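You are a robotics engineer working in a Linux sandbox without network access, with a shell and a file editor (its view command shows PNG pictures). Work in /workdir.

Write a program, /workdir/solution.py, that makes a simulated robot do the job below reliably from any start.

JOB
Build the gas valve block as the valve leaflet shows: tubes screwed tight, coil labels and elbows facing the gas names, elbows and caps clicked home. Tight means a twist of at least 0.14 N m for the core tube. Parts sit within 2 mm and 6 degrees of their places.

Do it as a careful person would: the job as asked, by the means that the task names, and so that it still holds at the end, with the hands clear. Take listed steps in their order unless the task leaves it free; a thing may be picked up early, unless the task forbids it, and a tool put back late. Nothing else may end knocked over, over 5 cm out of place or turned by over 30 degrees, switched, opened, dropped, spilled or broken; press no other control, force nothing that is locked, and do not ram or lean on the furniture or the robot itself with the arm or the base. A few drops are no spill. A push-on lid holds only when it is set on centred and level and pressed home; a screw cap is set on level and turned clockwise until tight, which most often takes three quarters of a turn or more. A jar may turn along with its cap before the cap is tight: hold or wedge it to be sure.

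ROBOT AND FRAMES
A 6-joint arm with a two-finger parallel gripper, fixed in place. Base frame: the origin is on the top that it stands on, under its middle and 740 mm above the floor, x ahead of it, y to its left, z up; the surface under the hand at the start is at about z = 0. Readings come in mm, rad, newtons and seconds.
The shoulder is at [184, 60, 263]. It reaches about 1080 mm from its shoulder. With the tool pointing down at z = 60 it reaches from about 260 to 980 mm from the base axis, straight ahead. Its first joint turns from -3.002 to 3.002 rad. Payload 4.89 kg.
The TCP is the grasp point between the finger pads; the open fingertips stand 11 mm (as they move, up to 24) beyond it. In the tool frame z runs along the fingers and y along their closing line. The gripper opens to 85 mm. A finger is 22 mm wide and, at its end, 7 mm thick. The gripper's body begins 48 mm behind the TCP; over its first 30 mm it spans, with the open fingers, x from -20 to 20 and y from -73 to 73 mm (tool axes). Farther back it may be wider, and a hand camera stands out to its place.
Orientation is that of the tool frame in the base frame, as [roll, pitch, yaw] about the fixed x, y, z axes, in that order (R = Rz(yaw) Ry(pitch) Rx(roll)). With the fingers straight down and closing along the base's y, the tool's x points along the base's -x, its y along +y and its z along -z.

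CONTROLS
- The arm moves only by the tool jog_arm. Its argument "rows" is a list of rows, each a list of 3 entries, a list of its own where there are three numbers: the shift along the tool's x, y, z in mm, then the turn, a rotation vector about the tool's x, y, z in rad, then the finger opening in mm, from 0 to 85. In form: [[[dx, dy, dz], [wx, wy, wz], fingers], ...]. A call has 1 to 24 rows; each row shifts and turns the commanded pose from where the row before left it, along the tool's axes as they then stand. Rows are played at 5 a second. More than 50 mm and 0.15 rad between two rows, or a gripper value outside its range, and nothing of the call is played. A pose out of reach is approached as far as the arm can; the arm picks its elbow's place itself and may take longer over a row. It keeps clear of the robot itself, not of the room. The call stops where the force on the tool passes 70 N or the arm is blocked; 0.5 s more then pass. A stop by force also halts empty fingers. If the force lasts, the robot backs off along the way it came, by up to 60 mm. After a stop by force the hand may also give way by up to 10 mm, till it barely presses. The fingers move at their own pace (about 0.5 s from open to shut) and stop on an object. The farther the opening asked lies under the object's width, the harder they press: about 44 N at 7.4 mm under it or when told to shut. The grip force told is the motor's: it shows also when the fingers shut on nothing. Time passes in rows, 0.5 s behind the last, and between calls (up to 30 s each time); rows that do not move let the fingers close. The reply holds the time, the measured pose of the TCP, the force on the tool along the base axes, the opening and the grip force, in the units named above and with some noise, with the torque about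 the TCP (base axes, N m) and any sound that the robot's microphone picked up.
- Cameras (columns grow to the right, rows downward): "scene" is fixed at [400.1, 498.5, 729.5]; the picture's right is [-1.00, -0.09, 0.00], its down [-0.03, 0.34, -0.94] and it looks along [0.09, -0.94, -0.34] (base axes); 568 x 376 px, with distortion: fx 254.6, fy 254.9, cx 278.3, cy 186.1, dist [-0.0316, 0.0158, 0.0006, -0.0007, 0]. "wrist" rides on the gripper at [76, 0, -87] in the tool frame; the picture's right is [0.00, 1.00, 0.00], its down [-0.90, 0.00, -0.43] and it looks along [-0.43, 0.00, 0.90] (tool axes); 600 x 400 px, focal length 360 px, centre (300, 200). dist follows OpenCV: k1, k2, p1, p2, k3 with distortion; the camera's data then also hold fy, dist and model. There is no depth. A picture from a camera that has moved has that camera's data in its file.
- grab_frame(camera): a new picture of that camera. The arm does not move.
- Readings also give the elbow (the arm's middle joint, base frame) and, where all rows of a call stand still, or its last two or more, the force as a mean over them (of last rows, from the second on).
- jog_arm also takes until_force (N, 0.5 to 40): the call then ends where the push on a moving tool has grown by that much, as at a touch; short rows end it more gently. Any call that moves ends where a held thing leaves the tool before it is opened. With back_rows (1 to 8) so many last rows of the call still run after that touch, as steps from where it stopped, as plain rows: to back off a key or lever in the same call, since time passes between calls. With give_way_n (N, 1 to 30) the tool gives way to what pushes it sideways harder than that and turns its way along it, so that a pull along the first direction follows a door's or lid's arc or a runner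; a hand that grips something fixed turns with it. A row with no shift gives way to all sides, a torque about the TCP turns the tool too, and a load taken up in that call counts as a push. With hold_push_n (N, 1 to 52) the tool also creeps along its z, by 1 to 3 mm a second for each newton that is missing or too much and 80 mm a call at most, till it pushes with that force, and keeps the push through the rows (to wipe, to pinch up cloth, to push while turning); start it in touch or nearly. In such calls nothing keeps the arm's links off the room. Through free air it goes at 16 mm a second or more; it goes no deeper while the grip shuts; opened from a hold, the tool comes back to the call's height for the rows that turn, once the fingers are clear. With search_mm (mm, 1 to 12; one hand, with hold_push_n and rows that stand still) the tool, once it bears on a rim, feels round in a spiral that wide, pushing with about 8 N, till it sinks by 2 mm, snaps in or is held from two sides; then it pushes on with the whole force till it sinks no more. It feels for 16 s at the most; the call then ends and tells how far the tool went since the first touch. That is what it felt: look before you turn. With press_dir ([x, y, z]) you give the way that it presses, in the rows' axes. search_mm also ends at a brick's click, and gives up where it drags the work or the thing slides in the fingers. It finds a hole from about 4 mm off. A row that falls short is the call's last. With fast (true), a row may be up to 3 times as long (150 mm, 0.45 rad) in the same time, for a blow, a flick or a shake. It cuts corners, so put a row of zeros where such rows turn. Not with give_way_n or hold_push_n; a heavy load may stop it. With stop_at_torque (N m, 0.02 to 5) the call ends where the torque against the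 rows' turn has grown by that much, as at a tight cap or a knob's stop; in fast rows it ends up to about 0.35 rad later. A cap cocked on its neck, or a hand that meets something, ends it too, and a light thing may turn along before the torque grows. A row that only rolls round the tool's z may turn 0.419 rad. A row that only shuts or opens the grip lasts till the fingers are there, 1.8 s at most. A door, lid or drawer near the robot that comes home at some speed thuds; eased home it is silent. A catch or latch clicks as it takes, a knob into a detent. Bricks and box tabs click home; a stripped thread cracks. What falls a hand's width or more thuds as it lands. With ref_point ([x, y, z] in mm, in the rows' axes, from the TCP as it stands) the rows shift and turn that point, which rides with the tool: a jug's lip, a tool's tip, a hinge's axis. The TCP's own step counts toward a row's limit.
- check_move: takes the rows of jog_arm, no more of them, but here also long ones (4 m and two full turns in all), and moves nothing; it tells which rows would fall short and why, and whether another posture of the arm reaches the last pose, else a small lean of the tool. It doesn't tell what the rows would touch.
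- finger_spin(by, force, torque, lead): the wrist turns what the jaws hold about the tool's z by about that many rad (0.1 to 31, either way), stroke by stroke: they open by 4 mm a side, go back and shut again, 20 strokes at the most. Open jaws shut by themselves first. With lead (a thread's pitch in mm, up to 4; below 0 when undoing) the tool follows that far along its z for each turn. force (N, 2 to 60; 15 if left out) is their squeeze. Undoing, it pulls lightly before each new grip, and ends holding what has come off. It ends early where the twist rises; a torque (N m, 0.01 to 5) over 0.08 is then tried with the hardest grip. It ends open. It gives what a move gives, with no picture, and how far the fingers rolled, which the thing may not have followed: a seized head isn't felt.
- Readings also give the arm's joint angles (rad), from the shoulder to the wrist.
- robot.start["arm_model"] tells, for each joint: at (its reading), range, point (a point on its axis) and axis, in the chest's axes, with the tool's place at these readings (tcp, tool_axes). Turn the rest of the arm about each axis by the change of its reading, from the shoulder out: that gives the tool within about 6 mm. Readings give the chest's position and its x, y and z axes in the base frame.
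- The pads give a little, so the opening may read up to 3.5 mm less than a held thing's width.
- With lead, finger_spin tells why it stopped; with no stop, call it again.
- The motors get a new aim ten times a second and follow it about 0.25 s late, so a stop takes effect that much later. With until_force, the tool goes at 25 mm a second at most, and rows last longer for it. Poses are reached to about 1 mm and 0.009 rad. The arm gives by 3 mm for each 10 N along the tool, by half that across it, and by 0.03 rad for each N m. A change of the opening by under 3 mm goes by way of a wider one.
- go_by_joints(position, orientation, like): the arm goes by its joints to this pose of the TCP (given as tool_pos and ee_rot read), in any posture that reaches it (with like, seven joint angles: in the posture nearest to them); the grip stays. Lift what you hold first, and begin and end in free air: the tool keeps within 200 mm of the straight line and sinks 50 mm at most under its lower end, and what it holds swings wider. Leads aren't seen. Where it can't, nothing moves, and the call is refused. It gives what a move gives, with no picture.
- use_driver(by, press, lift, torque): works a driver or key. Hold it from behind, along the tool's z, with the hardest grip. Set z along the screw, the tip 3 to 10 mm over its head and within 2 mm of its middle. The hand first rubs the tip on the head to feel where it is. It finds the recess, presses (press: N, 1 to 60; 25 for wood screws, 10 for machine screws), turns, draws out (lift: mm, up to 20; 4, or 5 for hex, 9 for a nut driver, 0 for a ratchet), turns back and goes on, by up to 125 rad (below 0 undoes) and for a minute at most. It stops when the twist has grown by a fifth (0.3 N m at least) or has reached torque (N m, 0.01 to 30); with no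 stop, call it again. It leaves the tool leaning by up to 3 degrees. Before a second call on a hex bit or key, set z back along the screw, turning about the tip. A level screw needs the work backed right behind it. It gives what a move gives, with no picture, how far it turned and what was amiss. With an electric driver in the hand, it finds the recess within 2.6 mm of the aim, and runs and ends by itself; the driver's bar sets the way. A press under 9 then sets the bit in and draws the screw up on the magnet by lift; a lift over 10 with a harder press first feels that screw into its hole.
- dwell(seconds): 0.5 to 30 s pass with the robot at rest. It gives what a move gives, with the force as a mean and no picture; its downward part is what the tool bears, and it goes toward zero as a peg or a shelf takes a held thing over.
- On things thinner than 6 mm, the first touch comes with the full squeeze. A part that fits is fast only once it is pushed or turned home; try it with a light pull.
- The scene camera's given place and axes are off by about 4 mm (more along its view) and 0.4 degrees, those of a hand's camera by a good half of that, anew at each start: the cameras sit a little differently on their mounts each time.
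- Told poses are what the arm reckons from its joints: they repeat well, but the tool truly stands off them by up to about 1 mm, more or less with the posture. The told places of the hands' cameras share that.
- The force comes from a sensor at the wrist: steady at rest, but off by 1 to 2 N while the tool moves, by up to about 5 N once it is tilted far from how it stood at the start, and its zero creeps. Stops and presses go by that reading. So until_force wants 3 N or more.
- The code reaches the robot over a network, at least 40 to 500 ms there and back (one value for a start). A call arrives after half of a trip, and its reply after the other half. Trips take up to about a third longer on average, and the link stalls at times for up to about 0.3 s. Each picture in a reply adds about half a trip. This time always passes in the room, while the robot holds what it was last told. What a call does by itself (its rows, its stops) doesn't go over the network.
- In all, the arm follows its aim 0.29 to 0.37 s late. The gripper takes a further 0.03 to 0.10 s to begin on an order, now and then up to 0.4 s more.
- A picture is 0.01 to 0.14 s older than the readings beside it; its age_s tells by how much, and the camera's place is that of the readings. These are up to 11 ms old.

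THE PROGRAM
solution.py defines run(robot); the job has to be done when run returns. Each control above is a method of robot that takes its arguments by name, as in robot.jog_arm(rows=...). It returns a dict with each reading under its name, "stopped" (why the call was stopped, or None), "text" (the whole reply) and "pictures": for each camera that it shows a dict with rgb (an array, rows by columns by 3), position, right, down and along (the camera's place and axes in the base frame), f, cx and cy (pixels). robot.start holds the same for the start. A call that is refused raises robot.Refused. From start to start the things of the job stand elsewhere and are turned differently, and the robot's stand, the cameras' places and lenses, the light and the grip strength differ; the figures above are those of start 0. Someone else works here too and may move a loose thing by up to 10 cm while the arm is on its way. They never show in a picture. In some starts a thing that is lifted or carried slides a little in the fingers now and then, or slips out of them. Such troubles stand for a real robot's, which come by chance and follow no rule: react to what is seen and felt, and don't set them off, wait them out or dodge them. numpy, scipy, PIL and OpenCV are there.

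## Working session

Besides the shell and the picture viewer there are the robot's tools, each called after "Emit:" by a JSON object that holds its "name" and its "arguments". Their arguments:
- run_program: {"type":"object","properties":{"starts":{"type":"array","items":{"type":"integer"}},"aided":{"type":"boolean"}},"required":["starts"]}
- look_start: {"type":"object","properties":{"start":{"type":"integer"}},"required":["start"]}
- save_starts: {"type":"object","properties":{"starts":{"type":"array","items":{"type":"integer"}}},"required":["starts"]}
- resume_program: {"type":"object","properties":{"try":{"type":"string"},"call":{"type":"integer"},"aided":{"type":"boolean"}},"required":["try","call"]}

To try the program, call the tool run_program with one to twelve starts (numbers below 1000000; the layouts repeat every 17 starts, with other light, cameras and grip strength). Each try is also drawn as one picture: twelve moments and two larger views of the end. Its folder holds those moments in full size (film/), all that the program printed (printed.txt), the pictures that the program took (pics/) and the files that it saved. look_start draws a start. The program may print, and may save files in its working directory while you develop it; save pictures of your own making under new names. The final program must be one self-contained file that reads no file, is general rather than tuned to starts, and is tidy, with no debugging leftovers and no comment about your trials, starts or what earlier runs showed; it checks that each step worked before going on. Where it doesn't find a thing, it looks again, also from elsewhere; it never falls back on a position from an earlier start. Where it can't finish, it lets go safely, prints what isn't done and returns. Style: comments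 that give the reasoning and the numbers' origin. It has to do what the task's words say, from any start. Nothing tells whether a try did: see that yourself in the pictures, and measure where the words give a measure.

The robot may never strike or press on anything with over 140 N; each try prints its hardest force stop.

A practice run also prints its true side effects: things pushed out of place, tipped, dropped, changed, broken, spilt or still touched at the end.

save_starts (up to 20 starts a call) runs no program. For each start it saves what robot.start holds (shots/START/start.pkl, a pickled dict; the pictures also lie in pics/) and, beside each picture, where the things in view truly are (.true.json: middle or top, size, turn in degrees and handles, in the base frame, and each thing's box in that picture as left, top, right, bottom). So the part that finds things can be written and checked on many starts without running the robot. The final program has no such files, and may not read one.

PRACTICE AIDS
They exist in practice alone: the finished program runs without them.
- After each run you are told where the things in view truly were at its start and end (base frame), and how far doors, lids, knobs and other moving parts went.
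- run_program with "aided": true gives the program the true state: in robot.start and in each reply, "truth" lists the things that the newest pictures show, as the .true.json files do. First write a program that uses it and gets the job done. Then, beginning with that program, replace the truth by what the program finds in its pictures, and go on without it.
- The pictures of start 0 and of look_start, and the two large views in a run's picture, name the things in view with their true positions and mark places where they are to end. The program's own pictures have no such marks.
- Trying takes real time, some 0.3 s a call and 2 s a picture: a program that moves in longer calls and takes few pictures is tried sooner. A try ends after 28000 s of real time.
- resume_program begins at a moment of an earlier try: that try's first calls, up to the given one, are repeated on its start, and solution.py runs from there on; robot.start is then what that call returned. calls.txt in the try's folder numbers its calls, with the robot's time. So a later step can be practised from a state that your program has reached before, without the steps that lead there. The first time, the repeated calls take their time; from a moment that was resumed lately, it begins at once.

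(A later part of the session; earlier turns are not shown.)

```bash
cd /workdir && cat src/s5* && cat dev/t31.py dev/inject.py dev/trace.py dev/build.py
```

```text
# ---------------------------------------------------------------------------------------------
# What the robot knows of the bench, and how it finds it in pictures
# ---------------------------------------------------------------------------------------------

def bench_cover(block, looks, height):
    """A plan of what is not wood (+0.5), wood (-0.5) or unseen (0) at a height.

    On the bench itself one look that shows wood is proof enough; higher up the looks are averaged."""
    points = Ground.points(block, height)
    pixels = [look.project(points) for look in looks]
    seen = np.array([sample(look.clear.astype(np.float32), p) > .99 for look, p in zip(looks, pixels)])
    wood = np.array([sample(look.shown('wood'), p) for look, p in zip(looks, pixels)]) * seen
    return np.float32((.5 - (wood.sum(0) / seen.sum(0).clip(1) if height else wood.max(0))) * seen.any(0))


def find_rectangle(cover, size, low, high):
    """The pose in the plan of the rectangle, with its middle between low and high, that stands out best."""
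    best = (-np.inf, None)
    for yaw in np.arange(-30, 31, 1.5):
        points = Ground.points(spin(2, yaw))[..., :2]
        turned = sample(cover, (points - Ground.low[:2]) / Ground.CELL)
        inner, whole, outer = (cv2.boxFilter(turned, -1, [int((side + band) / Ground.CELL) | 1 for side in size],
                                             normalize=False) for band in (-16, 0, 16))
        score = (2 * whole - inner - outer) * ((points > low) & (points < high)).all(2)
        i = np.unravel_index(score.argmax(), score.shape)
        if score[i] > best[0]:
            best = (score[i], spin(2, yaw) @ shift(Ground.X[i], Ground.Y[i]))
    return best[1]


def spots(look, kind):
    """The rays through the blobs of a kind's colour and size in a look, with their strengths."""
    size = (7 if kind is COIL else 3.5) * look.focal[0] / look.eye[2] / 2
    shown = cv2.resize(look.shown(kind.colour), None, fx=.5, fy=.5, interpolation=cv2.INTER_AREA)
    response = blur(shown, size) - .7 * blur(shown, 4 * size)
    peaks = (response == ndimage.maximum_filter(response, int(6 * size))) & (response > (.15 if kind is PLUNGER else .35))
    rows, columns = np.nonzero(peaks)
    flat = (2 * np.c_[columns, rows] + .5 - look.centre) / look.focal
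    return zip(response[rows, columns], unit(np.c_[flat, np.ones(len(flat))] @ look.pose[:3, :3].T))


def all_turns(kind):
    """Turns that cover all the ways a part could be turned, about 11 degrees apart if it is round and else 20."""
    count = 340 if kind.is_round else 100
    ways = [spin(2, 137.5 * k) @ spin(1, np.degrees(np.arccos(1 - (2 * k + 1) / count))) for k in range(count)]
    return [way @ spin(2, roll) for way in ways for roll in range(0, 360, 360 if kind.is_round else 20)]


LEVEL_SHIFTS = np.array(list(itertools.product(np.arange(-8, 9, 2.), np.arange(-8, 9, 2.), [0])))
FREE_SHIFTS = np.array(list(itertools.product(np.arange(-10, 11, 2.5), repeat=3)))


class World:
    def __init__(self, block):
        self.block = Body(BLOCK, block)
        self.racks, self.loose, self.fitted = [], [], []
        # Till it has been surveyed, all that may stand on the bench is one lump, with the leaflets behind it.
        self.wall = Body((Box((-2000, 370, 0), (2000, 900, 2000)), Box((-1100, 150, 0), (-680, 400, 500))), block)
        self.clutter = Body((Box((-600, -320, 0), (1200, 250, 100)),), block)
        self.leaflet = Body((Tent(-320, 1000),), block @ shift(y=130))

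    def bodies(self, but=None):
        return [body for body in (self.block, self.wall, self.leaflet, self.clutter, *self.racks, *self.loose, *self.fitted)
                if body is not but]

    def around(self, point, but=None, within=70):
        """The things near a point; by default those that may hide some of a part there."""
        return [body for body in (self.block, *self.racks, *self.loose, *self.fitted)
                if body is not but and body.hull.distance(body.local(point)) < within]

    def on_block(self, part):
        return (np.abs(self.block.local(part.middle)[:2]) < BLOCK[0].half[:2]).all()

    def move_block(self, at):
        """Moves the block, and with it all that stands in it."""
        for part in filter(self.on_block, self.loose + self.fitted):
            part.pose = at @ inverse(self.block.pose) @ part.pose
        self.block.pose = at

    def map_bench(self, looks):
        """Finds the racks beside the block, the leaflet behind it, and what else covers the bench."""
        block = self.block.pose
        covers = {height: bench_cover(block, looks, height) for height in (0, 5, 19)}
        self.racks = []
        for shape, low, high in ((PLUNGER_RACK, (-450, -200), (-150, 200)), (COIL_RACK, (150, -200), (420, 200))):
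            at = block @ find_rectangle(covers[shape[0].high[2]], 2 * shape[0].half[:2], low, high)
            self.racks.append(Body(shape, fit(shape[:1], at, [look for look in looks if apart(look.pose, at) < 550])))
        foot = block @ find_rectangle(covers[0], (420, 190), (-250, 150), (250, 400)) @ shift(y=-95)
        face = fit(LEAFLET_FACE, foot @ spin(0, -Tent.LEAN), [look for look in looks if apart(look.pose, foot) < 550])
        self.leaflet = Body(LEAFLET, face @ spin(0, Tent.LEAN) @ shift(y=-2))
        points = Ground.points(block, 1.)
        covered = ndimage.binary_closing(covers[0] > .1, iterations=6) | (covers[0] == 0) & (Ground.Y > 150)
        for body in (self.block, self.leaflet, *self.racks):
            covered &= body.hull.distance(body.local(points)) > 10
        # No part is 60 mm across, so what is wider than that is something else.
        covered = cv2.morphologyEx(covered.astype(np.uint8), cv2.MORPH_OPEN, np.ones((30, 30), np.uint8)) > 0
        self.clutter = Body((Ground(covered),), block)

    def in_sight(self, point, eye):
        ray = point + np.outer(np.arange(25, np.linalg.norm(eye - point), 8), unit(eye - point))
        return not any(body.holds(ray).any() for body in (STAND, self.block, self.leaflet))

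    def showing(self, point, looks, most=4):
        """The nearest of the looks that show a point."""
        star = point + 10 * np.r_[np.eye(3), -np.eye(3)]
        clear = [look for look in looks if look.clear.ravel()[look.index(look.project(star))].all()
                 and self.in_sight(point, look.eye)]
        return sorted(clear, key=lambda look: np.linalg.norm(look.eye - point))[:most]

    def floors(self, point):
        """The heights of the level tops on which a part at this place could stand; on the plunger rack
        also that of a tube's foot in one of its holes."""
        heights, lowest = [0.], 0.
        for body in (self.block, *self.racks):
            for top in (solid for solid in body.shape if isinstance(solid, Box)):
                beyond = (np.abs(body.local(point) - top.middle) - top.half)[:2].max()
                heights += [top.high[2]] * int(beyond < 8)
                lowest = max(lowest, top.high[2] * (beyond < -8))
        return [height for height in heights if height >= lowest] + [19 - 6.8] * int(lowest == 19)

    def settle(self, kind, at, looks, but=None):
        """The part fitted from this pose: lying as it does, or any way if that explains the looks clearly better."""
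        others = self.around(apply(at, kind.middle), but)
        poses = [fit(kind.shape, at, looks, LEVEL, others)]
        if len(looks) > 1:
            poses.append(fit(kind.shape, poses[0], looks, FREE, others, (4, 3, 3, 2, 2, 2, 1.4, 1.4, 1, 1, 1, 1)))
        if kind.is_round:  # nothing shows a turn about its axis, so a fit must not add one
            poses = [pointed(pose(at[:3, :3], fitted[:3, 3]), fitted[:3, 2]) for fitted in poses]
        return clearly_best([rated(kind, upright_or_not(kind, fitted, looks), looks, others) for fitted in poses])

    def search(self, kind, eye, ray, looks):
        """The best of all the ways in which a part of this kind could lie on a ray."""
        def point_at(height):
            return eye + ray * (height - eye[2]) / ray[2]

        floors = [floor for floor in (0, 5, 8, 19 - 6.8, 19, BLOCK_TOP) if floor in self.floors(point_at(floor + 12))]
        views = self.showing(point_at(min(floors) + 15), looks) if floors else []
        tries = []
        for rest, floor in itertools.product(kind.rests, floors if views else ()):
            x, y, _ = point_at(floor + apply(rest, kind.middle)[2])
            poses = [shift(x, y, floor) @ spin(2, yaw) @ rest
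                     for yaw in range(0, 360, 360 if kind.is_round and abs(rest[2, 2]) > .99 else 15)]
            scores = np.array([rate(kind, at, views[:3], (), LEVEL_SHIFTS, True)[0] for at in poses])
            best = scores.max(1)
            tries += [(best[k], shift(*LEVEL_SHIFTS[scores[k].argmax()]) @ poses[k])
                      for k in np.nonzero((best >= np.roll(best, 1)) & (best >= np.roll(best, -1)))[0]]
        tries = sorted(tries, key=lambda entry: -entry[0])[:10]
        poses = [fit(kind.shape, at, views, reaches=(3, 2, 2, 1.4), coarse=True)
                 for score, at in tries if score > .6 * tries[0][0] + 3]
        return self.best_twin(self.best_of(kind, poses, views), views) if poses else None

    def search_freely(self, kind, point, looks):
        """The best of all the ways in which a part of this kind could lean or hang near a point."""
        views = self.showing(point, looks)
        poses = [shift(*point) @ turn @ shift(*-kind.middle) for turn in all_turns(kind)]
        scores = [rate(kind, at, views[:3], (), FREE_SHIFTS, True)[0] for at in poses]
        tries = sorted(zip(scores, poses), key=lambda entry: -entry[0].max())[:12]
        poses = [fit(kind.shape, shift(*FREE_SHIFTS[score.argmax()]) @ at, views, FREE, coarse=True) for score, at in tries]
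        return self.best_twin(self.best_of(kind, poses, views), views)

    def best_of(self, kind, poses, looks, but=None):
        # Only its label shows that a coil stands on its head, and a plunger's steel top may mirror something dark.
        # So both count as upright here; they are checked again in the block.
        poses = [at @ kind.overturned if kind in (COIL, PLUNGER) and at[2, 2] < -.9 else at for at in poses]
        poses = sorted(poses, key=lambda at: -rate(kind, at, looks)[0][0])[:3]
        # Parts are laid out standing, so the other ways of lying need a little more proof.
        return max((self.settle(kind, at, looks, but) for at in poses),
                   key=lambda part: part.score * (1.04 if part.pose[2, 2] > .9 else 1))

    def best_twin(self, part, looks, but=None):
        return self.best_of(part.kind, [part.pose] + [part.pose @ twin for twin in part.kind.twins], looks, but)

    def recheck(self, looks, parts):
        """Refits those of these loose parts that the looks show. Any no longer there are forgotten and returned."""
        gone = []
        for part in list(parts):
            views = [look for look in self.showing(part.middle, looks)
                     if unhidden(self.around(part.middle, part), part.middle[None], look.eye)[0]]
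            if not views:
                continue
            seen = self.settle(part.kind, part.pose, views, part)
            # Where a part has gone, a fit finds a fifth of its edges at the most.
            if seen.edges > .38 and seen.colour > .1 and np.linalg.norm(seen.middle - part.middle) < 6:
                part.pose = clearly_best([seen, self.best_twin(seen, views, part)]).pose
            else:
                self.loose.remove(part)
                gone.append(part)
        return gone

    def lacking(self, kind):
        return STOCK[kind] - sum(part.kind is kind for part in self.loose + self.fitted)

    def blank_known(self, looks):
        face = Body(LEAFLET_FACE, self.leaflet.pose @ spin(0, -Tent.LEAN))
        for look in looks:
            look.blank([self.block, Body(BLOCK_MARKS, self.block.pose), *self.racks], [face, *self.loose, *self.fitted])

    def is_new(self, part):
        return self.lacking(part.kind) > 0 and not any(part.overlaps(other) for other in self.loose + self.fitted)

    def lying(self, kind, looks):
        """Unknown parts of a kind that seem to lie on the bench or on a rack, the surest first."""
        blobs = [(*blob, look) for look in looks for blob in spots(look, kind)]
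        # The block bears all the colours, and the racks are as grey as steel.
        known = [self.leaflet, self.block, *self.racks * (kind is PLUNGER), *self.loose, *self.fitted]
        found, sure, tried = [], [], []
        for _, ray, look in sorted(blobs, key=lambda blob: -blob[0]):
            path = look.eye + np.outer(np.arange(110, -1, -3) - look.eye[2], ray / ray[2])
            x, y = self.block.local(path[-1])[:2]
            if (abs(x) > 570 or not -400 < y < 330 or self.clutter.distance(path[-1:])[0] < 3
                    or any(body.distance(path).min() < 3 for body in known + sure)
                    or any(np.linalg.norm(path - point, axis=1).min() < 8 for point in tried)):
                continue
            tried.append(path[-5])
            part = self.search(kind, look.eye, ray, looks)
            if part and part.plausible:
                found.append(part)
                sure += [part] * int(part.edges > .6)
            if len(sure) >= self.lacking(kind):
                break
        return sorted(found, key=lambda part: -part.edges - .2 * part.colour)

    def likely_places(self, kind, looks):
        """Points over the bench where the looks agree on edges and on the kind's colour, the likeliest first."""
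        grid = np.stack(np.meshgrid(np.arange(-570, 570, 5.), np.arange(-400, 330, 5.), np.arange(5, 106, 5.)), -1)
        points = apply(self.block.pose, grid.reshape(len(grid), -1, 3))
        shown, seen = 0, 1
        for look in looks:
            size = 5 * look.focal[0] / look.eye[2]
            edges = np.linalg.norm(look.directions[1] / np.float32(FULL), axis=1).reshape(look.clear.shape)
            sign = np.sqrt(blur(look.shown(kind.colour), size) * blur(edges, size))
            votes = sample(np.dstack([sign, blur(np.float32(look.counted), size)]), look.project(points))
            shown, seen = shown + votes[..., 0], seen + votes[..., 1]
        likely = (shown / seen).reshape(grid.shape[:3])
        peaks = (likely == ndimage.maximum_filter(likely, 5)) & (likely > .15)
        points = apply(self.block.pose, grid[peaks][np.argsort(-likely[peaks])])
        return points[np.min([body.distance(points) for body in (STAND, *self.bodies())], 0) > -5]

    def fallen(self, kind, looks):
        """Unknown parts of a kind in any attitude, on or against anything, the surest first."""
        shown = (point for point in self.likely_places(kind, looks) if len(self.showing(point, looks)) > 1)
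        found = [self.search_freely(kind, point, looks) for point in itertools.islice(shown, 12 if kind.is_round else 4)]
        # These get a closer look, so less is asked of them here.
        return sorted((part for part in found if part.edges > .45 and part.colour > .1), key=lambda part: -part.edges)
from t10 import *
import collections
# random drops: can the planner get the part home?
def state(n,stage,rng):
    w=world_of(n); k=rng.integers(3); steps=[s for st in STAGES[:stage] for s in st]+STAGES[stage][:k]
    for kind,st in steps:
        w.loose.remove(next(p for p in w.loose if p.kind is kind))
        w.fitted.append(Part(kind,seat_for(w,kind,st).poses[0]@shift(z=-3*(kind is TUBE))))
    kind,st=STAGES[stage][k]
    src=next(p for p in w.loose if p.kind is kind); w.loose.remove(src)
    rest=[p for p in w.loose if p.kind is kind]
    return w,kind,st,src,rest
def drop(w,kind,st,src,rng):
    seat=seat_for(w,kind,st).poses[0][:3,3]
    for _ in range(500):
        u=rng.choice([0,rng.random(),1],p=[.3,.55,.15])
        p=src.middle*(1-u)+seat*u+rng.normal(0,25,3); p[2]=0
        r=rng.integers(len(kind.rests)); at=shift(p[0],p[1],max(w.floors(p)[:1+0] if 0 else [h for h in w.floors(p) if h!=19-6.8][-1:]))@spin(2,rng.random()*360)@kind.rests[r]
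        part=Part(kind,at); pts=apply(at,surface_of(kind.shape))
        if min(b.distance(pts).min() for b in (STAND,*w.bodies()))>-.3:
            if kind.is_round and abs(at[2,2])<.5 and rng.random()<.6:   # rolls till it meets something
                d=unit(cross(at[:3,2],UP))*rng.choice([-1,1])
                for s in range(80):
                    if min(b.distance(pts+d).min() for b in (STAND,*w.bodies()))<-.3 or at[2,3]>18: break
                    pts=pts+d; at=shift(*d)@at
                part=Part(kind,at)
            return part,r
def chain(w,kind,st):
    now=w.block.pose@view_pose((0,0,43),300,-90,25); seat=seat_for(w,kind,st); out=[]; tried=[]
    for k in range(6):
        o=fresh_plan(plans(w,kind,seat,now),tried)
        if not o: return False,out+['NONE']
        p,m,tg=o; tried.append(m.pick); p.pose=m.place@m.held; now=m.place@shift(z=-HOVER)
        if not tg.entry: p.pose=min(tg.poses,key=lambda a:np.abs(a-p.pose).sum())
        out.append(f"{'' if p.kind is kind else 'other '}{'seat' if tg is seat else 'port' if tg.entry else 'bench'} c{m.cost:.0f} w{m.width:.0f} l{tilt(-m.pick[:3,2]):.0f}/{tilt(-m.place[:3,2]):.0f} t{tilt(p.pose[:3,2]):.0f}")
        if tg is seat: return True,out
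    return False,out
if __name__=='__main__':
  stats=collections.Counter()
  for seed in (range(int(sys.argv[1]),int(sys.argv[2])) if len(sys.argv)==3 else map(int,sys.argv[1].split(','))):
    rng=np.random.default_rng(seed); n=ALL[rng.integers(len(ALL))]
    w,kind,st,src,rest=state(n,seed%5,rng); d=drop(w,kind,st,src,rng)
    if not d: continue
    part,r=d
    for q in rest:
        w.loose.remove(q)
    w.loose.append(part); where=w.block.local(part.middle).round(); t0=time.time(); tl=tilt(part.pose[:3,2]); rad=np.hypot(*part.middle[:2])
    near=min(b.distance(apply(part.pose,surface_of(kind.shape))+[0,0,1.5]).min() for b in w.bodies(part))
    ok,out=chain(w,kind,st); stats[kind.name.split()[-1],ok]+=1
    if not ok or len(out)>3 or len(sys.argv)==2: print(seed,n,'OK  ' if ok else 'FAIL',kind.name,st,f't{tl:.0f}',where,f'r{rad:.0f} near {near:.0f}',f'{time.time()-t0:.0f}s',*out,sep=' | ',flush=True)
  print(sorted(stats.items()))
# ---- dev only: lets go of parts on the way, to practise the recovery ----
_RATE = .22
_travel = Arm.travel
def _drop(self, bodies, goal, opening=None):
    if 'rng' not in _S: _S['rng'] = np.random.default_rng(int(abs(self.robot.start['pictures']['wrist']['rgb'].astype(int).sum()))); _S['drops'] = 0
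    rng = _S['rng']
    if self.held and _S['drops'] < 5 and rng.random() < _RATE:
        path = next(routes(bodies, self.aim, goal, self.width, self.held), None)
        if path:
            _S['drops'] += 1
            k = min(len(path), int(rng.random() * 1.25 * len(path)) + 1)
            self.move(path[:k]); held = self.held; self.held = None
            log('INJECT', held.kind.name, _b((self.tool @ held.pose)[:3, 3]), f'{k}/{len(path)}'); _print('INJECT', held.kind.name, _b((self.tool @ held.pose)[:3, 3]))
            self.fingers(self.width + 8); self.fingers(0.)
            raise Mishap('the part slipped out')
    return _travel(self, bodies, goal, opening)
Arm.travel = _drop
# ---- dev only: tracing ----
import pickle, traceback, time, sys, os
np.set_printoptions(precision=1, suppress=True, linewidth=200, legacy='1.25')
_LOG = open('log.txt', 'w', buffering=1)
_S = {'n': 0, 'depth': 0, 'job': None, 'truth': [], 'pics': 0}
def log(*a): print('  ' * _S['depth'] + ' '.join(map(str, a)), file=_LOG)
_NAME = {'coil': 'valve coil', 'plunger': 'valve plunger', 'cap': 'coil cap', 'core tube': 'core tube', **{c + ' elbow': c + ' hose elbow' for c in STATIONS}}
def _b(p):
    w = _S['job'].world if _S['job'] else None
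    return (w.block.local(np.array(p, float)) if w else np.array(p, float)).round(1)
def _err(kind, at):
    c = [x for x in _S['truth'] or [] if x['name'] == _NAME[kind.name]]
    if not c: return ''
    m = Part(kind, at).middle
    x = min(c, key=lambda x: np.linalg.norm(m - x['centre']))
    yaw = (np.degrees(np.arctan2(at[1, 0], at[0, 0])) - x['yaw'] + 180) % 360 - 180
    return f"[err {m - x['centre']} tilt {tilt(at[:3, 2]):.0f}/{x['tilt']}" + ('' if kind.is_round else f' yaw {yaw:.0f}') + ']'
def _d(v):
    if isinstance(v, Part): return f'<{v.kind.name} {_b(v.pose[:3, 3])} t{tilt(v.pose[:3, 2]):.0f}>'
    if isinstance(v, Kind): return v.name
    if isinstance(v, Move): return f'<move c{v.cost:.1f} w{v.width:.0f} o{v.opening:.0f} lean {tilt(-v.pick[:3, 2]):.0f}/{tilt(-v.place[:3, 2]):.0f}>'
    if isinstance(v, Target): return f'<target {_b(v.poses[0][:3, 3])}>'
    if isinstance(v, np.ndarray): return str(_b(v[:3, 3])) if v.shape == (4, 4) else str(v)
    if isinstance(v, (list, tuple)): return f'[{len(v)}]' if len(v) > 3 or any(not np.isscalar(u) for u in v) else str(v)
    if isinstance(v, (Look, Picture)): return 'look'
    if isinstance(v, float): return f'{v:.1f}'
    return str(v)[:40]
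class _Proxy:
    def __init__(s, robot): s._r = robot; s.start = robot.start; s.Refused = robot.Refused
    def __getattr__(s, name):
        f = getattr(s._r, name)
        def call(**kw):
            _S['n'] += 1
            try: r = f(**kw)
            except s.Refused as e:
                log(f"#{_S['n']} {name} REFUSED {e}"); raise
            if name == 'grab_frame':
                _S['truth'] = r.get('truth'); job = _S['job']
                p = dict(r['pictures'][kw['camera']]); p.update(tool=job.arm.tool, width=job.arm.width, truth=r.get('truth'), n=_S['n'],
                    held=job.arm.held and (job.arm.held.kind.name, job.arm.held.pose), wood=job.wood, correction=job.correction,
                    block=job.world and job.world.block.pose,
                    parts=job.world and [(q.kind.name, q.pose, q in job.world.fitted) for q in job.world.loose + job.world.fitted])
                os.makedirs('fr', exist_ok=True); pickle.dump(p, open(f"fr/{_S['n']:04d}.pkl", 'wb'))
                log(f"#{_S['n']} grab {kw['camera']}")
            elif name == 'check_move':
                if 'would fall short' in r: log(f"#{_S['n']} check SHORT", r['text'][:150])
            else:
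                o = {k: v for k, v in kw.items() if k != 'rows'}
                log(f"#{_S['n']} t{r['t']:.0f} {name[:3]} {len(kw.get('rows', []))} {o or ''} -> {_b(r['tool_pos'])} F{np.array(r['force'])} w{r['width']}", str(r['stopped'] or '').split(';')[0].replace('the force on the tool changed by as much as was asked', 'FORCE'), r.get('heard') or '')
            return r
        return call
def _trace(cls, name):
    f = getattr(cls, name)
    def g(self, *a, **k):
        log(f'> {name}', *map(_d, a), *[f'{n}={_d(v)}' for n, v in k.items()]); _S['depth'] += 1
        try:
            r = f(self, *a, **k)
            if r is not None and name not in ('view', 'survey'): log('=', _d(r), _err(r.kind, r.pose) if isinstance(r, Part) else '')
            return r
        except Mishap as e:
            log('! MISHAP', e); raise
        finally: _S['depth'] -= 1
    setattr(cls, name, g)
for _n, _f in list(vars(Job).items()):
    if callable(_f) and _n not in ('__init__', 'frame', 'look', 'travel', 'view'): _trace(Job, _n)
_init = Job.__init__
def _ji(s, robot): _S['job'] = s; _init(s, robot)
Job.__init__ = _ji
_settle = World.settle
def _recheck_wrap(f):
    def g(self, looks, parts, *a, **k):
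        parts = list(parts); before = [p.pose for p in parts]; seen = {}
        def st(self, kind, at, looks, but=None):
            r = _settle(self, kind, at, looks, but); seen[id(but)] = r; return r
        World.settle = st
        try: r = f(self, looks, parts, *a, **k)
        finally: World.settle = _settle
        for p, b in zip(parts, before):
            q = seen.get(id(p))
            if q and (len(parts) < 6 or p not in self.loose): log('recheck', _d(q), f'moved {apart(b, q.pose):.1f} e{q.edges:.2f} c{q.colour:.2f}', _err(q.kind, q.pose), '' if p in self.loose else 'GONE')
        return r
    return g
World.recheck = _recheck_wrap(World.recheck)
def _fm_wrap(f):
    def g(self, kind, looks):
        t = time.process_time(); r = f(self, kind, looks)
        log(f.__name__, kind.name, len(looks), f'cpu {time.process_time() - t:.0f}:', *[f'{_d(q)} e{q.edges:.2f} c{q.colour:.2f} {_err(q.kind, q.pose) if self.fitted or len(looks) != 12 else ""}' for q in r[:4]])
        return r
    return g
World.lying, World.fallen = _fm_wrap(World.lying), _fm_wrap(World.fallen)
_confirm = Job.confirm
def _cf(self, part):
    n = len(self.world.loose); r = _confirm(self, part); q = self.world.loose[-1]
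    log('CONFIRMED' if len(self.world.loose) > n else 'REJECTED', *([_d(q), f'e{q.edges:.2f} c{q.colour:.2f}', _err(q.kind, q.pose)] if len(self.world.loose) > n else []))
    return r
Job.confirm = _cf
_rate = rate
def rate(kind, at, looks, *a, **k):
    r = _rate(kind, at, looks, *a, **k)
    if any(sys._getframe(k).f_code.co_name.startswith('sight') for k in (1, 2, 3)): log('rate', kind.name, _b(at[:3, 3]), f'{r[0][0]:.0f} e{r[1][0]:.2f} c{r[2][0]:.2f}', _err(kind, at))
    return r
_matched = matched
def matched(shape, at, look, *a, **k):
    r = _matched(shape, at, look, *a, **k)
    if any(sys._getframe(k).f_code.co_name.startswith('sight') for k in (1, 2)): log('matched', f'{r:.2f}', _b(at[:3, 3]))
    return r
_print = print
_run = run
def run(robot):
    try: _run(_Proxy(robot))
    except Exception:
        s = traceback.format_exc(); log(s); _print(s[-600:])
    import resource; _print('calls', _S['n'], 'cpu', round(time.process_time()), 'MB', resource.getrusage(0).ru_maxrss >> 10)
import sys,glob,os
def source(extra=()):
    return '\n\n'.join(open(f).read().rstrip('\n')+'\n' for f in sorted(glob.glob('/workdir/src/s*.py'))+list(extra))
def load(g,extra=()):
    open('/workdir/dev/_all.py','w').write(source(extra))
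    exec(compile(source(extra),'/workdir/dev/_all.py','exec'),g)
if __name__=='__main__':
    open('/workdir/solution.py','w').write(source(sys.argv[1:]))
```

```bash
cd /workdir && ls runs | tr '\n' ' ' | cut -c1-1500; echo; for f in $(grep -l "slipped out" runs/*/log.txt); do echo "== $f"; grep -n -B14 "MISHAP the part slipped out" $f | grep -E "> (pick|insert|carry|set_down|let_go)|left the tool|w[0-9]\.[0-9] |w-0|w0" | cut -c1-170 | tail -6; done 2>/dev/null | head -120
```

```text
002_start7 003_start0 004_start0 006_start7 007_start7 008_start7 009_start7 010_start100 010_start101 010_start102 010_start103 010_start104 010_start105 011_start101 011_start102 011_start106 012_start106 012_start107 012_start108 012_start109 012_start110 012_start111 012_start112 012_start113 012_start114 012_start115 012_start116 012_start118 013_start101 013_start106 014_start106 015_start119 015_start120 015_start121 015_start122 015_start123 015_start124 015_start125 015_start126 016_start127 016_start128 016_start129 016_start130 016_start131 016_start132 016_start133 016_start134 016_start135 016_start137 016_start139 016_start142 017_start131 018_start131 019_start131 020_start145 020_start146 020_start147 020_start150 020_start152 020_start153 020_start157 020_start159 021_start160 021_start161 022_start160 022_start161 

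== runs/015_start119/log.txt
89-      > insert [ 565.9 -307.3   27. ] 16
102-        #85 t128 jog 9 {'until_force': 6.0} -> [-65.6  19.7  78.8] F[-0.2  0.7  0.6] w0.0 stopped in row 9: FORCE 
== runs/015_start126/log.txt
359-      > pick <green elbow [-102.   116.5    7.9] t90> <move c4.5 w32 o48 lean 0/0>
369-      > set_down [2]
372-        #239 t604 jog 7 {'until_force': 6.0} -> [   3.7 -296.9   39. ] F[-0.5 -1.2  2.3] w0.0 stopped in row 7: FORCE 
== runs/016_start130/log.txt
68-    > carry <plunger [-256.4 -105.    -0.2] t0> <move c3.4 w12 o28 lean 0/0> <target [-66.  20.  27.]> True
69-      > pick <plunger [-256.4 -105.    -0.2] t0> <move c3.4 w12 o28 lean 0/0>
78-      #78 t92 jog 6  -> [-256.6 -104.5   98.5] F[-0.1 -0.4 -0.3] w0.0  
144-    > carry <plunger [-327.9 -115.9   -0.2] t0> <move c4.3 w12 o28 lean 15/15> <target [ 0. 20. 27.]> True
145-      > pick <plunger [-327.9 -115.9   -0.2] t0> <move c4.3 w12 o28 lean 15/15>
154-      #137 t197 jog 9  -> [-304.9 -125.6  100.5] F[ 0.2 -0.9  0.6] w0.0 stopped in row 9: the held thing left the tool 
== runs/016_start135/log.txt
217-        #160 t358 jog 2  -> [-64.9  19.1 129.1] F[ 0.4 -0.1 -0.6] w0.0 stopped in row 2: the held thing left the tool 
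== runs/020_start145/log.txt
223-    > carry <core tube [-288.9  117.8   -0.1] t0> <move c3.6 w17 o33 lean 0/0> <target [ 0. 20. 40.]> True
224-      > pick <core tube [-288.9  117.8   -0.1] t0> <move c3.6 w17 o33 lean 0/0>
233-      #171 t397 jog 6  -> [-289.5  118.2  101.7] F[-0.2 -0.5 -0.3] w0.0  
== runs/020_start147/log.txt
128-    > carry <plunger [-326.6 -115.2   -0. ] t0> <move c4.2 w12 o28 lean 15/15> <target [66. 20. 27.]> True
129-      > pick <plunger [-326.6 -115.2   -0. ] t0> <move c4.2 w12 o28 lean 15/15>
138-      #114 t155 jog 6  -> [-323.2 -114.7  101.9] F[ 0.4 -0.9 -0.4] w0.0  
== runs/020_start150/log.txt
378-    > carry <red elbow [-37.6  68.   13.5] t22> <move c9.0 w16 o24 lean 17/15> <target [  0. -22.  53.]> True
379-      > pick <red elbow [-37.6  68.   13.5] t22> <move c9.0 w16 o24 lean 17/15>
389-      > insert [ 623.1 -233.9   53. ] 13
390-        #269 t653 jog 22  -> [-34.7  53.7 210.5] F[-0.3  0.2  0.2] w0.0 stopped in row 9: the held thing left the tool thud
== runs/020_start152/log.txt
487-    > carry <coil [ -72.7 -127.3    0.1] t0> <move c3.0 w32 o48 lean 0/0> <target [-66.  20.  55.]> True
488-      > pick <coil [ -72.7 -127.3    0.1] t0> <move c3.0 w32 o48 lean 0/0>
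498-      > insert [ 610.7 -203.9   55.1] 42
499-        #324 t787 jog 19  -> [-73.6 -32.9 209.9] F[-0.3 -0.2  0.3] w0.0 stopped in row 14: the held thing left the tool thud
== runs/020_start157/log.txt
335-    > carry <green elbow [-142.   100.2    8. ] t90> <move c8.9 w32 o48 lean 0/0> <target [  -3.4 -299.4    8. ]> False
336-      > pick <green elbow [-142.   100.2    8. ] t90> <move c8.9 w32 o48 lean 0/0>
346-      > set_down [2]
347-        #241 t617 jog 13  -> [   8.7 -295.4   54.1] F[-0.3 -0.4 -0.2] w0.0  
== runs/020_start159/log.txt
274-      > insert [-420.  -221.6   40.1] 27
275-        #199 t472 jog 12  -> [-361.4  103.   101. ] F[-0.2 -0.5 -0.1] w0.0 stopped in row 2: the held thing left the tool 
625-    > carry <coil [  99.5 -122.3    0.1] t0> <move c2.6 w32 o48 lean 0/0> <target [-66.  20.  55.]> True
626-      > pick <coil [  99.5 -122.3    0.1] t0> <move c2.6 w32 o48 lean 0/0>
636-      > insert [-419.8 -353.    55.1] 42
637-        #427 t953 jog 8  -> [-14.4  -7.9 155.2] F[ 0.6  0.3 -0.6] w0.0 stopped in row 8: the held thing left the tool thud
```

```bash
cd /workdir && cat src/s4*
```

```text
# ---------------------------------------------------------------------------------------------
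# Pictures, and fitting shapes to them
# ---------------------------------------------------------------------------------------------

def ramp(x, low, high):
    return np.clip((x - low) / (high - low), 0, 1)


def blur(image, sigma):
    return cv2.GaussianBlur(image, (0, 0), sigma)


def sample(image, pixels):
    """The image's values at an array of pixels (two leading axes); zero outside."""
    if not pixels.size:
        return np.zeros(pixels.shape[:2] + image.shape[2:])
    return cv2.remap(image, pixels.astype(np.float32), None, cv2.INTER_LINEAR)


FULL = 127


def packed(image):
    """Values from -1 to 1 as bytes, for a search keeps dozens of pictures."""
    return np.rint(image * FULL).astype(np.int8)


class Picture:
    def __init__(self, frame):
        self.told = self.pose = pose(np.c_[frame['right'], frame['down'], frame['along']], frame['position'])
        self.focal = np.array([frame['f'], frame.get('fy', frame['f'])])
        self.centre = np.array([frame['cx'], frame['cy']]) - .5
        self.distortion = frame.get('dist')
        # Brightness, red over green and blue over green, as logarithms: shadows change only the first.
        logs = np.log(blur(frame['rgb'].astype(np.float32), .7) + 10)
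        self.tones = np.dstack([logs.mean(2), logs[..., 0] - logs[..., 1], logs[..., 2] - logs[..., 1]])
        self.size = np.array(logs.shape[1::-1])

    @property
    def eye(self):
        return self.pose[:3, 3]

    def project(self, points):
        local = (points - self.eye) @ self.pose[:3, :3]
        flat = local[..., :2] / np.maximum(local[..., 2:], 1e-2)
        if self.distortion is not None:
            r2 = np.minimum((flat * flat).sum(-1, keepdims=True), 4)
            flat = flat * (1 + self.distortion[0] * r2 + self.distortion[1] * r2 * r2)
        return np.clip(flat * self.focal + self.centre, -9e3, 9e3)

    def silhouette(self, solids, at, grow):
        """A mask of where these solids show, grown by some mm."""
        mask = np.zeros(self.size[::-1], np.uint8)
        for solid in solids:
            points = surface_of((solid,), 20.)
            points = apply(at, points + grow * np.sign(points - points.mean(0)))
            points = points[(points - self.eye) @ self.pose[:3, 2] > 8]
            if len(points) > 2:
                cv2.fillConvexPoly(mask, cv2.convexHull(np.rint(self.project(points)).astype(np.int32)), 1)
        return mask > 0

    def woody(self):
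        """Pixels in the range of colours that the bench has under any of the lights."""
        return (abs(self.tones[..., 1] - .2) < .16) & (abs(self.tones[..., 2] + .36) < .17)


class Look(Picture):
    """A hand-camera picture with its colour and edge maps. Colours are taken relative to the bench's wood."""

    def __init__(self, frame, tool, opening, wood=None, correction=np.zeros(6)):
        super().__init__(frame)
        self.tool, self.pose = tool, nudged(self.told, correction)
        self.clear = ~self.silhouette(finger_shape(round(opening)), tool, 0.) & ~self.silhouette(STAND.shape, pose(), 2.)
        self.clear[[0, -1]] = self.clear[:, [0, -1]] = False
        woody = self.woody() & self.clear
        own = np.median(self.tones[woody if woody.mean() > .03 else self.clear], 0)
        self.wood = own if wood is None else np.r_[own[0], wood[1:]]
        level, a, b = np.moveaxis(self.tones - self.wood.astype(np.float32), 2, 0)
        # Relative to wood, (a, b) is about (-.16, .27) for anything grey, (0, -.6) for the caps, (0, -.35) for
        # brass, and (.6, .15), (-.8, -.2), (-.5, .75) for the red, green and blue elbows.
        red, green, blue = ramp(a - .3 * np.abs(b), .12, .3), ramp(np.minimum(-a - .6 * b, -a), .15, .4), ramp(b, .38, .55)
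        plain = (1 - red) * (1 - green) * (1 - blue)
        grey = ramp(b, .06, .18) * plain
        dark = ramp(-level, .25, .55) * ramp(b, -.05, .1) * plain
        maps = {'red': red, 'green': green, 'blue': blue, 'yellow': ramp(-b, .08, .25) * plain, 'dark': dark,
                'steel': grey * ramp(level, -.9, -.5), 'light': ramp(level, -.8, -.4) * plain,
                'hole': ramp(-level, .2, .7), 'wood': 1 - ramp(np.hypot(a, b), .09, .17)}
        self.maps = {colour: packed(shown * self.clear) for colour, shown in maps.items()}
        # Edges as doubled angles, so that the channels add up whatever their sign.
        channels = self.tones * np.float32([1, 2, 1.2])
        dx, dy = (cv2.Sobel(channels, cv2.CV_32F, i, 1 - i, scale=1 / 8) for i in (1, 0))
        self.edges = np.dstack([(dx * dx - dy * dy).sum(2), 2 * (dx * dy).sum(2)])
        sharp = self.edges * (self.clear / ((dx * dx + dy * dy).sum(2) + np.float32(FAINT_EDGE ** 2)))[..., None]
        # A coarse search steps by 2 mm, so it gets the edges' directions blurred by half of that.
        soft = blur(sharp, self.focal[0] / max(self.eye[2], 100))
        self.directions = [packed(edges).reshape(-1, 2) for edges in (sharp, soft * self.clear[..., None])]
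        self.counted, self.tones = self.clear.copy(), self.tones.astype(np.float16)

    def shown(self, colour):
        return self.maps[colour] / np.float32(FULL)

    def blank(self, furniture, parts):
        """Makes these parts and the furniture's edges count for nothing, so that only what is new stands out."""
        known = np.zeros(self.clear.shape, np.uint8)
        for body in furniture:
            known.ravel()[self.index(self.project(apply(body.pose, outline(body.shape, body.pose, self)[0])))] = 1
        self.counted &= cv2.dilate(known, np.ones((7, 7), np.uint8)) == 0
        for part in parts:
            self.counted &= ~self.silhouette(part.shape, part.pose, 1.5)
        for image in self.maps.values():
            image *= self.counted
        for edges in self.directions:
            edges *= self.counted.reshape(-1, 1)

    def normals(self, points, ways):
        """The pixels of points on edges, and the edges' normals there."""
        pixels = self.project(points)
        along = unit(self.project(points + .1 * ways) - pixels)
        return pixels, along[:, ::-1] * [-1, 1]

    def index(self, pixels):
        pixels = np.clip(np.rint(pixels), 0, self.size - 1).astype(int)
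        return pixels[..., 1] * self.size[0] + pixels[..., 0]

    def match(self, points, ways, reach):
        """For points on edges: how far (px) the picture's edge lies across each, with what weight, and
        how that distance changes as the point moves."""
        pixels, normals = self.normals(points, ways)
        steps = np.linspace(-2.5, 2.5, 21) * reach
        edges = sample(self.edges, pixels[:, None] + normals[:, None] * steps[:, None])
        strength = np.maximum((edges * doubled(normals)[:, None]).sum(2), 0)
        peak = strength.max(1) + 1e-12
        votes = (strength / peak[:, None]) ** 1.5 * np.exp(-.5 * (steps / reach) ** 2)
        offsets = votes @ steps / (votes.sum(1) + 1e-9)
        weights = peak / (peak + FAINT_EDGE ** 2) * self.clear.ravel()[self.index(pixels)] / (1 + (offsets / reach) ** 2)
        local = (points - self.eye) @ self.pose[:3, :3]
        slopes = np.c_[normals, -(normals * local[:, :2]).sum(1) / local[:, 2]] * self.focal[0] / local[:, 2:]
        return offsets, weights, slopes @ self.pose[:3, :3].T


FAINT_EDGE = .015  # change of the logarithms per pixel; grain and wood figure stay under a third of it
EDGE_STEP, PATCH = 1.5, 2.5  # mm between a model's edge points and between its colour points


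def doubled(normals):
    x, y = normals.T
    return np.float32([x * x - y * y, 2 * x * y]).T


def unhidden(bodies, points, eye):
    """Which points are seen from eye past these bodies."""
    depths = np.array([.6, 1.2, 2.2, 3.5, 5, 7, 10, 13, 17, 21, 26, 32, 39, 47, 56, 66, 78])
    rays = points[:, None] + unit(eye - points)[:, None] * depths[:, None]
    return ~np.any([body.holds(rays).any(1) for body in bodies] + [np.zeros(len(points), bool)], 0)


@lru_cache(4096)
def edges_from(shape, eye):
    """The edge points of a shape that are seen from eye, about evenly spaced in the picture, and their
    directions; all in the shape's frame."""
    points, ways = map(np.vstack, zip(*[solid.edges(np.array(eye), EDGE_STEP) for solid in shape]))
    lengths = np.linalg.norm(np.cross(ways, unit(eye - points)), axis=1)
    kept = np.diff(np.floor(np.cumsum(lengths)), prepend=0) > 0
    points, ways = points[kept], ways[kept]
    seen = unhidden([Body(shape, pose())], points, eye)
    return points[seen], ways[seen]


@lru_cache(4096)
def patches_from(kind, eye):
    """Evenly spread points of a part's skin as seen from eye, in its own frame, and their colours."""
    ray = unit(np.array(eye) - kind.middle)
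    side = unit(cross(ray, np.eye(3)[np.argmin(np.abs(ray))]))
    flat = kind.skin @ np.c_[side, cross(ray, side)] / PATCH
    cells = np.rint(flat)
    near = np.nonzero(np.linalg.norm(flat - cells, axis=1) < .38)[0]
    near = near[np.argsort(-kind.skin[near] @ ray)]
    front = near[np.unique(cells[near] @ [1, 999], return_index=True)[1]]
    return kind.skin[front], kind.colours[front]


def eye_of(at, look, coarse):
    """The camera's place in a thing's frame, rounded so that the views of it can be used again."""
    eye = apply(inverse(at), look.eye)
    return tuple(unit(np.rint(unit(eye - [0, 0, 15]) * 5)) * 260 + [0, 0, 15] if coarse else np.rint(eye / 4) * 4)


def outline(shape, at, look, others=(), coarse=False):
    """The edge points of a shape that a look shows past the other bodies, and their directions."""
    points, ways = edges_from(shape, eye_of(at, look, coarse))
    seen = unhidden(others, apply(at, points), look.eye) if others else slice(None)
    return points[seen], ways[seen]


# How much of its colour a point must show to speak for the part, and what the point then counts. Steel
# mirrors the wood, so little is asked of it; holes may show anything that lies behind them.
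COLOUR_RULES = {'steel': (.25, .5), 'hole': (.4, .7), 'light': (.5, 1.)}


def rate(kind, at, looks, others=(), shifts=np.zeros((1, 3)), coarse=False):
    """How well a part at this pose, moved by each shift, explains the looks.

    Returns the scores (matched edge and colour points less unmatched ones, per look), and the shares
    of matched edges and of the part's telling colour."""
    sums = np.zeros((5, len(shifts)))
    middle = apply(at, kind.middle)
    for look in looks:
        moves = np.rint(look.project(middle + shifts) - look.project(middle)).astype(int) @ [[1], [look.size[0]]]
        points, ways = outline(kind.shape, at, look, others, coarse)
        pixels, normals = look.normals(apply(at, points), ways @ at[:3, :3].T)
        index = look.index(pixels) + moves
        directions = look.directions[coarse].take(index, 0, mode='clip').reshape(len(shifts), -1)
        agree = directions @ doubled(normals).ravel() / FULL
        count = look.counted.take(index, mode='clip').sum(1)
        sums[:3] += agree - .25 * count, agree, count
        patches, colours = patches_from(kind, eye_of(at, look, coarse))
        patches = apply(at, patches)
        seen = unhidden(others, patches, look.eye) if others else True
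        index = look.index(look.project(patches))
        for colour in {solid.colour for solid in kind.shape}:
            own = index[(colours == colour) & seen] + moves
            shown, count = look.maps[colour].take(own, mode='clip').sum(1) / FULL, look.counted.take(own, mode='clip').sum(1)
            least, worth = COLOUR_RULES.get(colour, (.5, 1.))
            sums[0] += worth * (shown - least * count)
            if colour == kind.colour:
                sums[3:] += shown, count
    return sums[0] / len(looks), sums[1] / (sums[2] + 1), sums[3] / (sums[4] + 1)


LEVEL = np.eye(6)[[0, 1, 5]]  # the motions of a thing that lies on a level top: x, y and yaw
FREE = np.eye(6)


def fit(shape, at, looks, motions=LEVEL, others=(), reaches=(3, 2, 2, 1.4, 1.4, 1, 1, 1), coarse=False):
    """Moves a shape by the given motions (rows of shift and turn, base axes) till its edges lie on the looks'."""
    for k, reach in enumerate(reaches):
        if k % 4 == 0:
            outlines = [outline(shape, at, look, others, coarse) for look in looks]
        pivot = apply(at, (shape[0].low + shape[0].high) / 2)
        # The damping stands for a doubt of 1 mm and 0.1 rad per step against about a pixel per point.
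        normal, push = motions @ np.diag([1, 1, 1, 100, 100, 100.]) @ motions.T, np.zeros(len(motions))
        for look, (points, ways) in zip(looks, outlines):
            points = apply(at, points)
            offsets, weights, slopes = look.match(points, ways @ at[:3, :3].T, reach)
            rows = np.c_[slopes, np.cross(points - pivot, slopes)] @ motions.T
            normal += rows.T @ (rows * weights[:, None])
            push += rows.T @ (weights * offsets)
        step = 1.3 * np.linalg.solve(normal, push) @ motions
        at = pose(Rotation.from_rotvec(step[3:]).as_matrix(), pivot + step[:3]) @ shift(*-pivot) @ at
    return at


def matched(shape, at, look, others=()):
    """The share of a shape's edges in view that lie on edges of the look."""
    points, ways = outline(shape, at, look, others)
    points = apply(at, points)
    weights = look.match(points, ways @ at[:3, :3].T, 1.5)[1]
    return weights.sum() / (look.clear.ravel()[look.index(look.project(points))].sum() + 1)


def label_reading(at, looks):
    """Above zero if the coil's "24 V" reads upright, below if upside down, zero if no look shows it.

    The space before the V lies 2.5 mm right of the label's middle, and the 4 as far to the left."""
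    x, z = np.meshgrid(np.linspace(1.6, 3.4, 4), np.linspace(14, 20, 7))
    reading = 0.
    for look in looks:
        ray = apply(inverse(at), look.eye) - (0, -18, 17)
        space, four, blank = (look.project(apply(at, np.dstack([side * x, 0 * x - 18, height])))
                              for side, height in ((1, z), (-1, z), (2, 0 * z + 11)))
        if -ray[1] > .3 * np.linalg.norm(ray) and sample(look.shown('light'), blank).mean() > .7:
            level = np.float32(look.tones[..., 0])
            reading += (sample(level, space) - sample(level, four)).mean()
    return reading


def upright_or_not(kind, at, looks):
    """The pose, turned over if it is a coil's and the looks show its label upside down."""
    return at @ kind.overturned if kind is COIL and label_reading(at, looks) < -.1 else at


def rated(kind, at, looks, others=()):
    return Part(kind, at, *np.ravel(rate(kind, at, looks, others)))


def clearly_best(parts):
    """The first of these fits, unless one of the freer ones after it explains the looks clearly better."""
    best = max(parts, key=lambda part: part.score)
    return best if best.score > parts[0].score + .1 * abs(parts[0].score) + 2 else parts[0]


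def spot_block(pictures, cell=4.):
    """How clearly a green, a red and a blue disc show in a row at the block's height, and its rough pose by them."""
    x, y = np.meshgrid(np.arange(-700, 1100, cell), np.arange(-1000, 1000, cell))
    plan = 0
    for picture in pictures:
        logs = picture.tones * np.float32([0, 1, 1])
        purity = np.dstack([logs[..., k] - np.delete(logs, k, 2).max(2) for k in range(3)])
        plan += blur(sample(purity, picture.project(np.dstack([x, y, np.full(x.shape, BLOCK_TOP)]))), 4 / cell)

    def seen(k, at, dx, dy):
        move = -apply(at, (dx, dy, 0)) / cell
        return cv2.warpAffine(plan[..., k], np.float32([[1, 0, move[0]], [0, 1, move[1]]]), x.shape[::-1])

    best = (-np.inf, None)
    for yaw in range(0, 360, 4):
        turn = spin(2, yaw)
        score = np.min([seen(k, turn, along, 0) - np.max([seen(k, turn, along + dx, dy).clip(0) for dx, dy in
                                                          ((33, 0), (-33, 0), (0, 30))], 0)
                        for k, along in enumerate(STATIONS.values())], 0)
        i = np.unravel_index(score.argmax(), score.shape)
        if score[i] > best[0]:
            best = (score[i], shift(x[i], y[i]) @ turn @ shift(y=-PORT_Y))
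    return best


def calibrate(block, looks, correction):
    """Fits the block's top and the camera's true seat on the hand to looks from several sides and heights.

    Returns the block's pose, the correction to the camera's told pose, and the share of matched edges."""
    for reach in (4, 4, 3, 3, 2, 2, 1.5, 1.5) + (1,) * 10:
        # The block stands at z = 0 within half a millimetre; the camera's told seat is good to a few
        # millimetres and 0.004 rad. The weights allow for errors that all points share.
        prior = np.r_[0, 0, 300, 0, [.5] * 3, [3e5] * 3]
        normal, push = np.diag(prior + 1), -prior * np.r_[block[:3, 3], 0, correction]
        for look in looks:
            points, ways = outline(BLOCK_MARKS, block, look)
            points = apply(block, points)
            offsets, weights, slopes = look.match(points, ways @ block[:3, :3].T, reach)
            axes = look.pose[:3, :3]
            rows = np.c_[slopes, np.cross(points - block[:3, 3], slopes)[:, 2],
                         -slopes @ axes, -np.cross(points - look.eye, slopes) @ axes]
            normal += rows.T @ (rows * weights[:, None])
            push += rows.T @ (weights * offsets)
        step = 1.2 * np.linalg.solve(normal, push)
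        block = shift(*step[:3]) @ block @ spin(2, np.degrees(step[3]))
        correction = correction + step[4:]
        for look in looks:
            look.pose = nudged(look.told, correction)
    return block, correction, np.mean([matched(BLOCK_MARKS, block, look) for look in looks])
```

```bash
cd /workdir/dev && cat ed.py && cat t10.py | head -50 && export OMP_NUM_THREADS=1 && time python t31.py 69,79,109,124,174
```

```text
def sub(p,*pairs):
    p='/workdir/'+p; s=open(p).read()
    for a,b in pairs:
        assert s.count(a)==1,(p,a,s.count(a))
        s=s.replace(a,b)
    open(p,'w').write(s)
from t1 import *
np.set_printoptions(legacy='1.25')
def world_of(n):
    import os
    B,L,T=prepared(n); w=World(B); w.map_bench(L)
    K={k.name:k for k in STOCK}
    w.loose=[Part(K[a],P,1,1,1) for a,P in pickle.load(open(f'../v/loose{n}.pkl','rb'))]
    if n==108: w.loose.append(Part(PLUNGER,shift(154.5,-160),1,1,1))
    return w
if __name__=='__main__':
  for n in map(int,sys.argv[1:]):
    w=world_of(n); now=w.block.pose@view_pose((0,0,43),300,-90,25); out=[]; t0=time.time()
    for kinds in ([PLUNGER]*3,[TUBE]*3,list(ELBOWS.values()),[COIL]*3,[CAP]*3):
        for kind,st in zip(kinds,STATIONS):
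          seat=seat_for(w,kind,st)
          for k in range(4):
            o=next(plans(w,kind,seat,now),None)
            if not o:
                p=[p for p in w.loose if p.kind is kind][0]; out.append(f'\n   NONE {kind.name} tilt {tilt(p.pose[:3,2]):.0f} {p.middle.round()} {apply(inverse(w.block.pose),p.middle).round()}\n'); break
            p,m,tg=o
            r1=next(routes(w.bodies(),now,m.pick@shift(z=-HOVER),m.opening),None)
            held=Part(p.kind,m.held); now=shift(z=tg.entry+15)@m.place
            sw=is_in(p,seat) and swivel(w,p,m.pick,seat.poses[0],m.width)
            r2=sw or next(routes(w.bodies(p),m.way_out[-1]@m.pick,now,m.width,held),None); now=m.place@shift(z=-HOVER)
            p.pose=m.place@held.pose
            tag='' if tg is seat else f' PORT{np.degrees(turn_between(seat.poses[0],p.pose)[2]):.0f}' if tg.entry else ' BENCH'
            if m.cost>3.5 or tag or not(r1 and r2) or k: out.append(f"{p.kind.name[:4]}{tag} {m.cost:.1f} w{m.width:.0f}+{m.opening-m.width:.0f} l{tilt(-m.pick[:3,2]):.0f}/{tilt(-m.place[:3,2]):.0f}{' sw' if sw else ''}{' aside' if m.way_out[0][2,3]<20 else ''}{'' if r1 else ' NOROUTE1'}{'' if r2 else ' NOROUTE2'} |")
            if tg is seat: break
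          w.loose.remove(p); w.fitted.append(Part(kind,seat.poses[0]@shift(z=-3*(kind is TUBE))))
    print(n,round(time.time()-t0),'s',*out,flush=True)
69 | 102 | FAIL | cap | red | t180 | [25. 60. 14.] | r589 near 1 | 12s | NONE
79 | 103 | FAIL | cap | blue | t0 | [34.  7. 49.] | r595 near 1 | 6s | NONE
109 | 111 | FAIL | cap | red | t180 | [ 19. -25.  49.] | r548 near 0 | 11s | NONE
124 | 116 | FAIL | cap | blue | t0 | [ 46. -10.  49.] | r600 near 1 | 4s | NONE
174 | 108 | FAIL | cap | blue | t180 | [113.  26.  14.] | r602 near -2 | 5s | NONE
[(('cap', False), 5)]
real	1m1.617s
user	1m1.158s
sys	0m0.952s
```

```bash
cd /workdir && ls runs/020_start145 && head -12 runs/020_start145/calls.txt && tail -3 runs/020_start145/calls.txt && tail -4 runs/020_start145/log.txt | cut -c1-200; df -h /workdir | tail -1; du -sh runs
```

```text
calls.txt
film
film.png
fr
log.txt
pics
printed.txt
solution.py
1 1.5 s jog_arm
2 2.0 s grab_frame
3 4.0 s check_move
4 7.5 s jog_arm
5 9.2 s jog_arm
6 9.7 s grab_frame
7 10.6 s check_move
8 14.0 s jog_arm
9 15.7 s jog_arm
10 16.2 s grab_frame
11 17.1 s check_move
12 19.4 s jog_arm
498 1212.1 s jog_arm
499 1213.8 s jog_arm
500 1214.3 s grab_frame
      = True 
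    > sight_seated <cap [66. 20. 90.] t0> [2]
      rate cap [66.  20.  89.2] 75 e0.76 c0.95 [err [-2.5  0.4 -0.5] tilt 0/0]
      = True 
/dev/vda        252G  4.5G   77G   6% /
3.0G	runs
```

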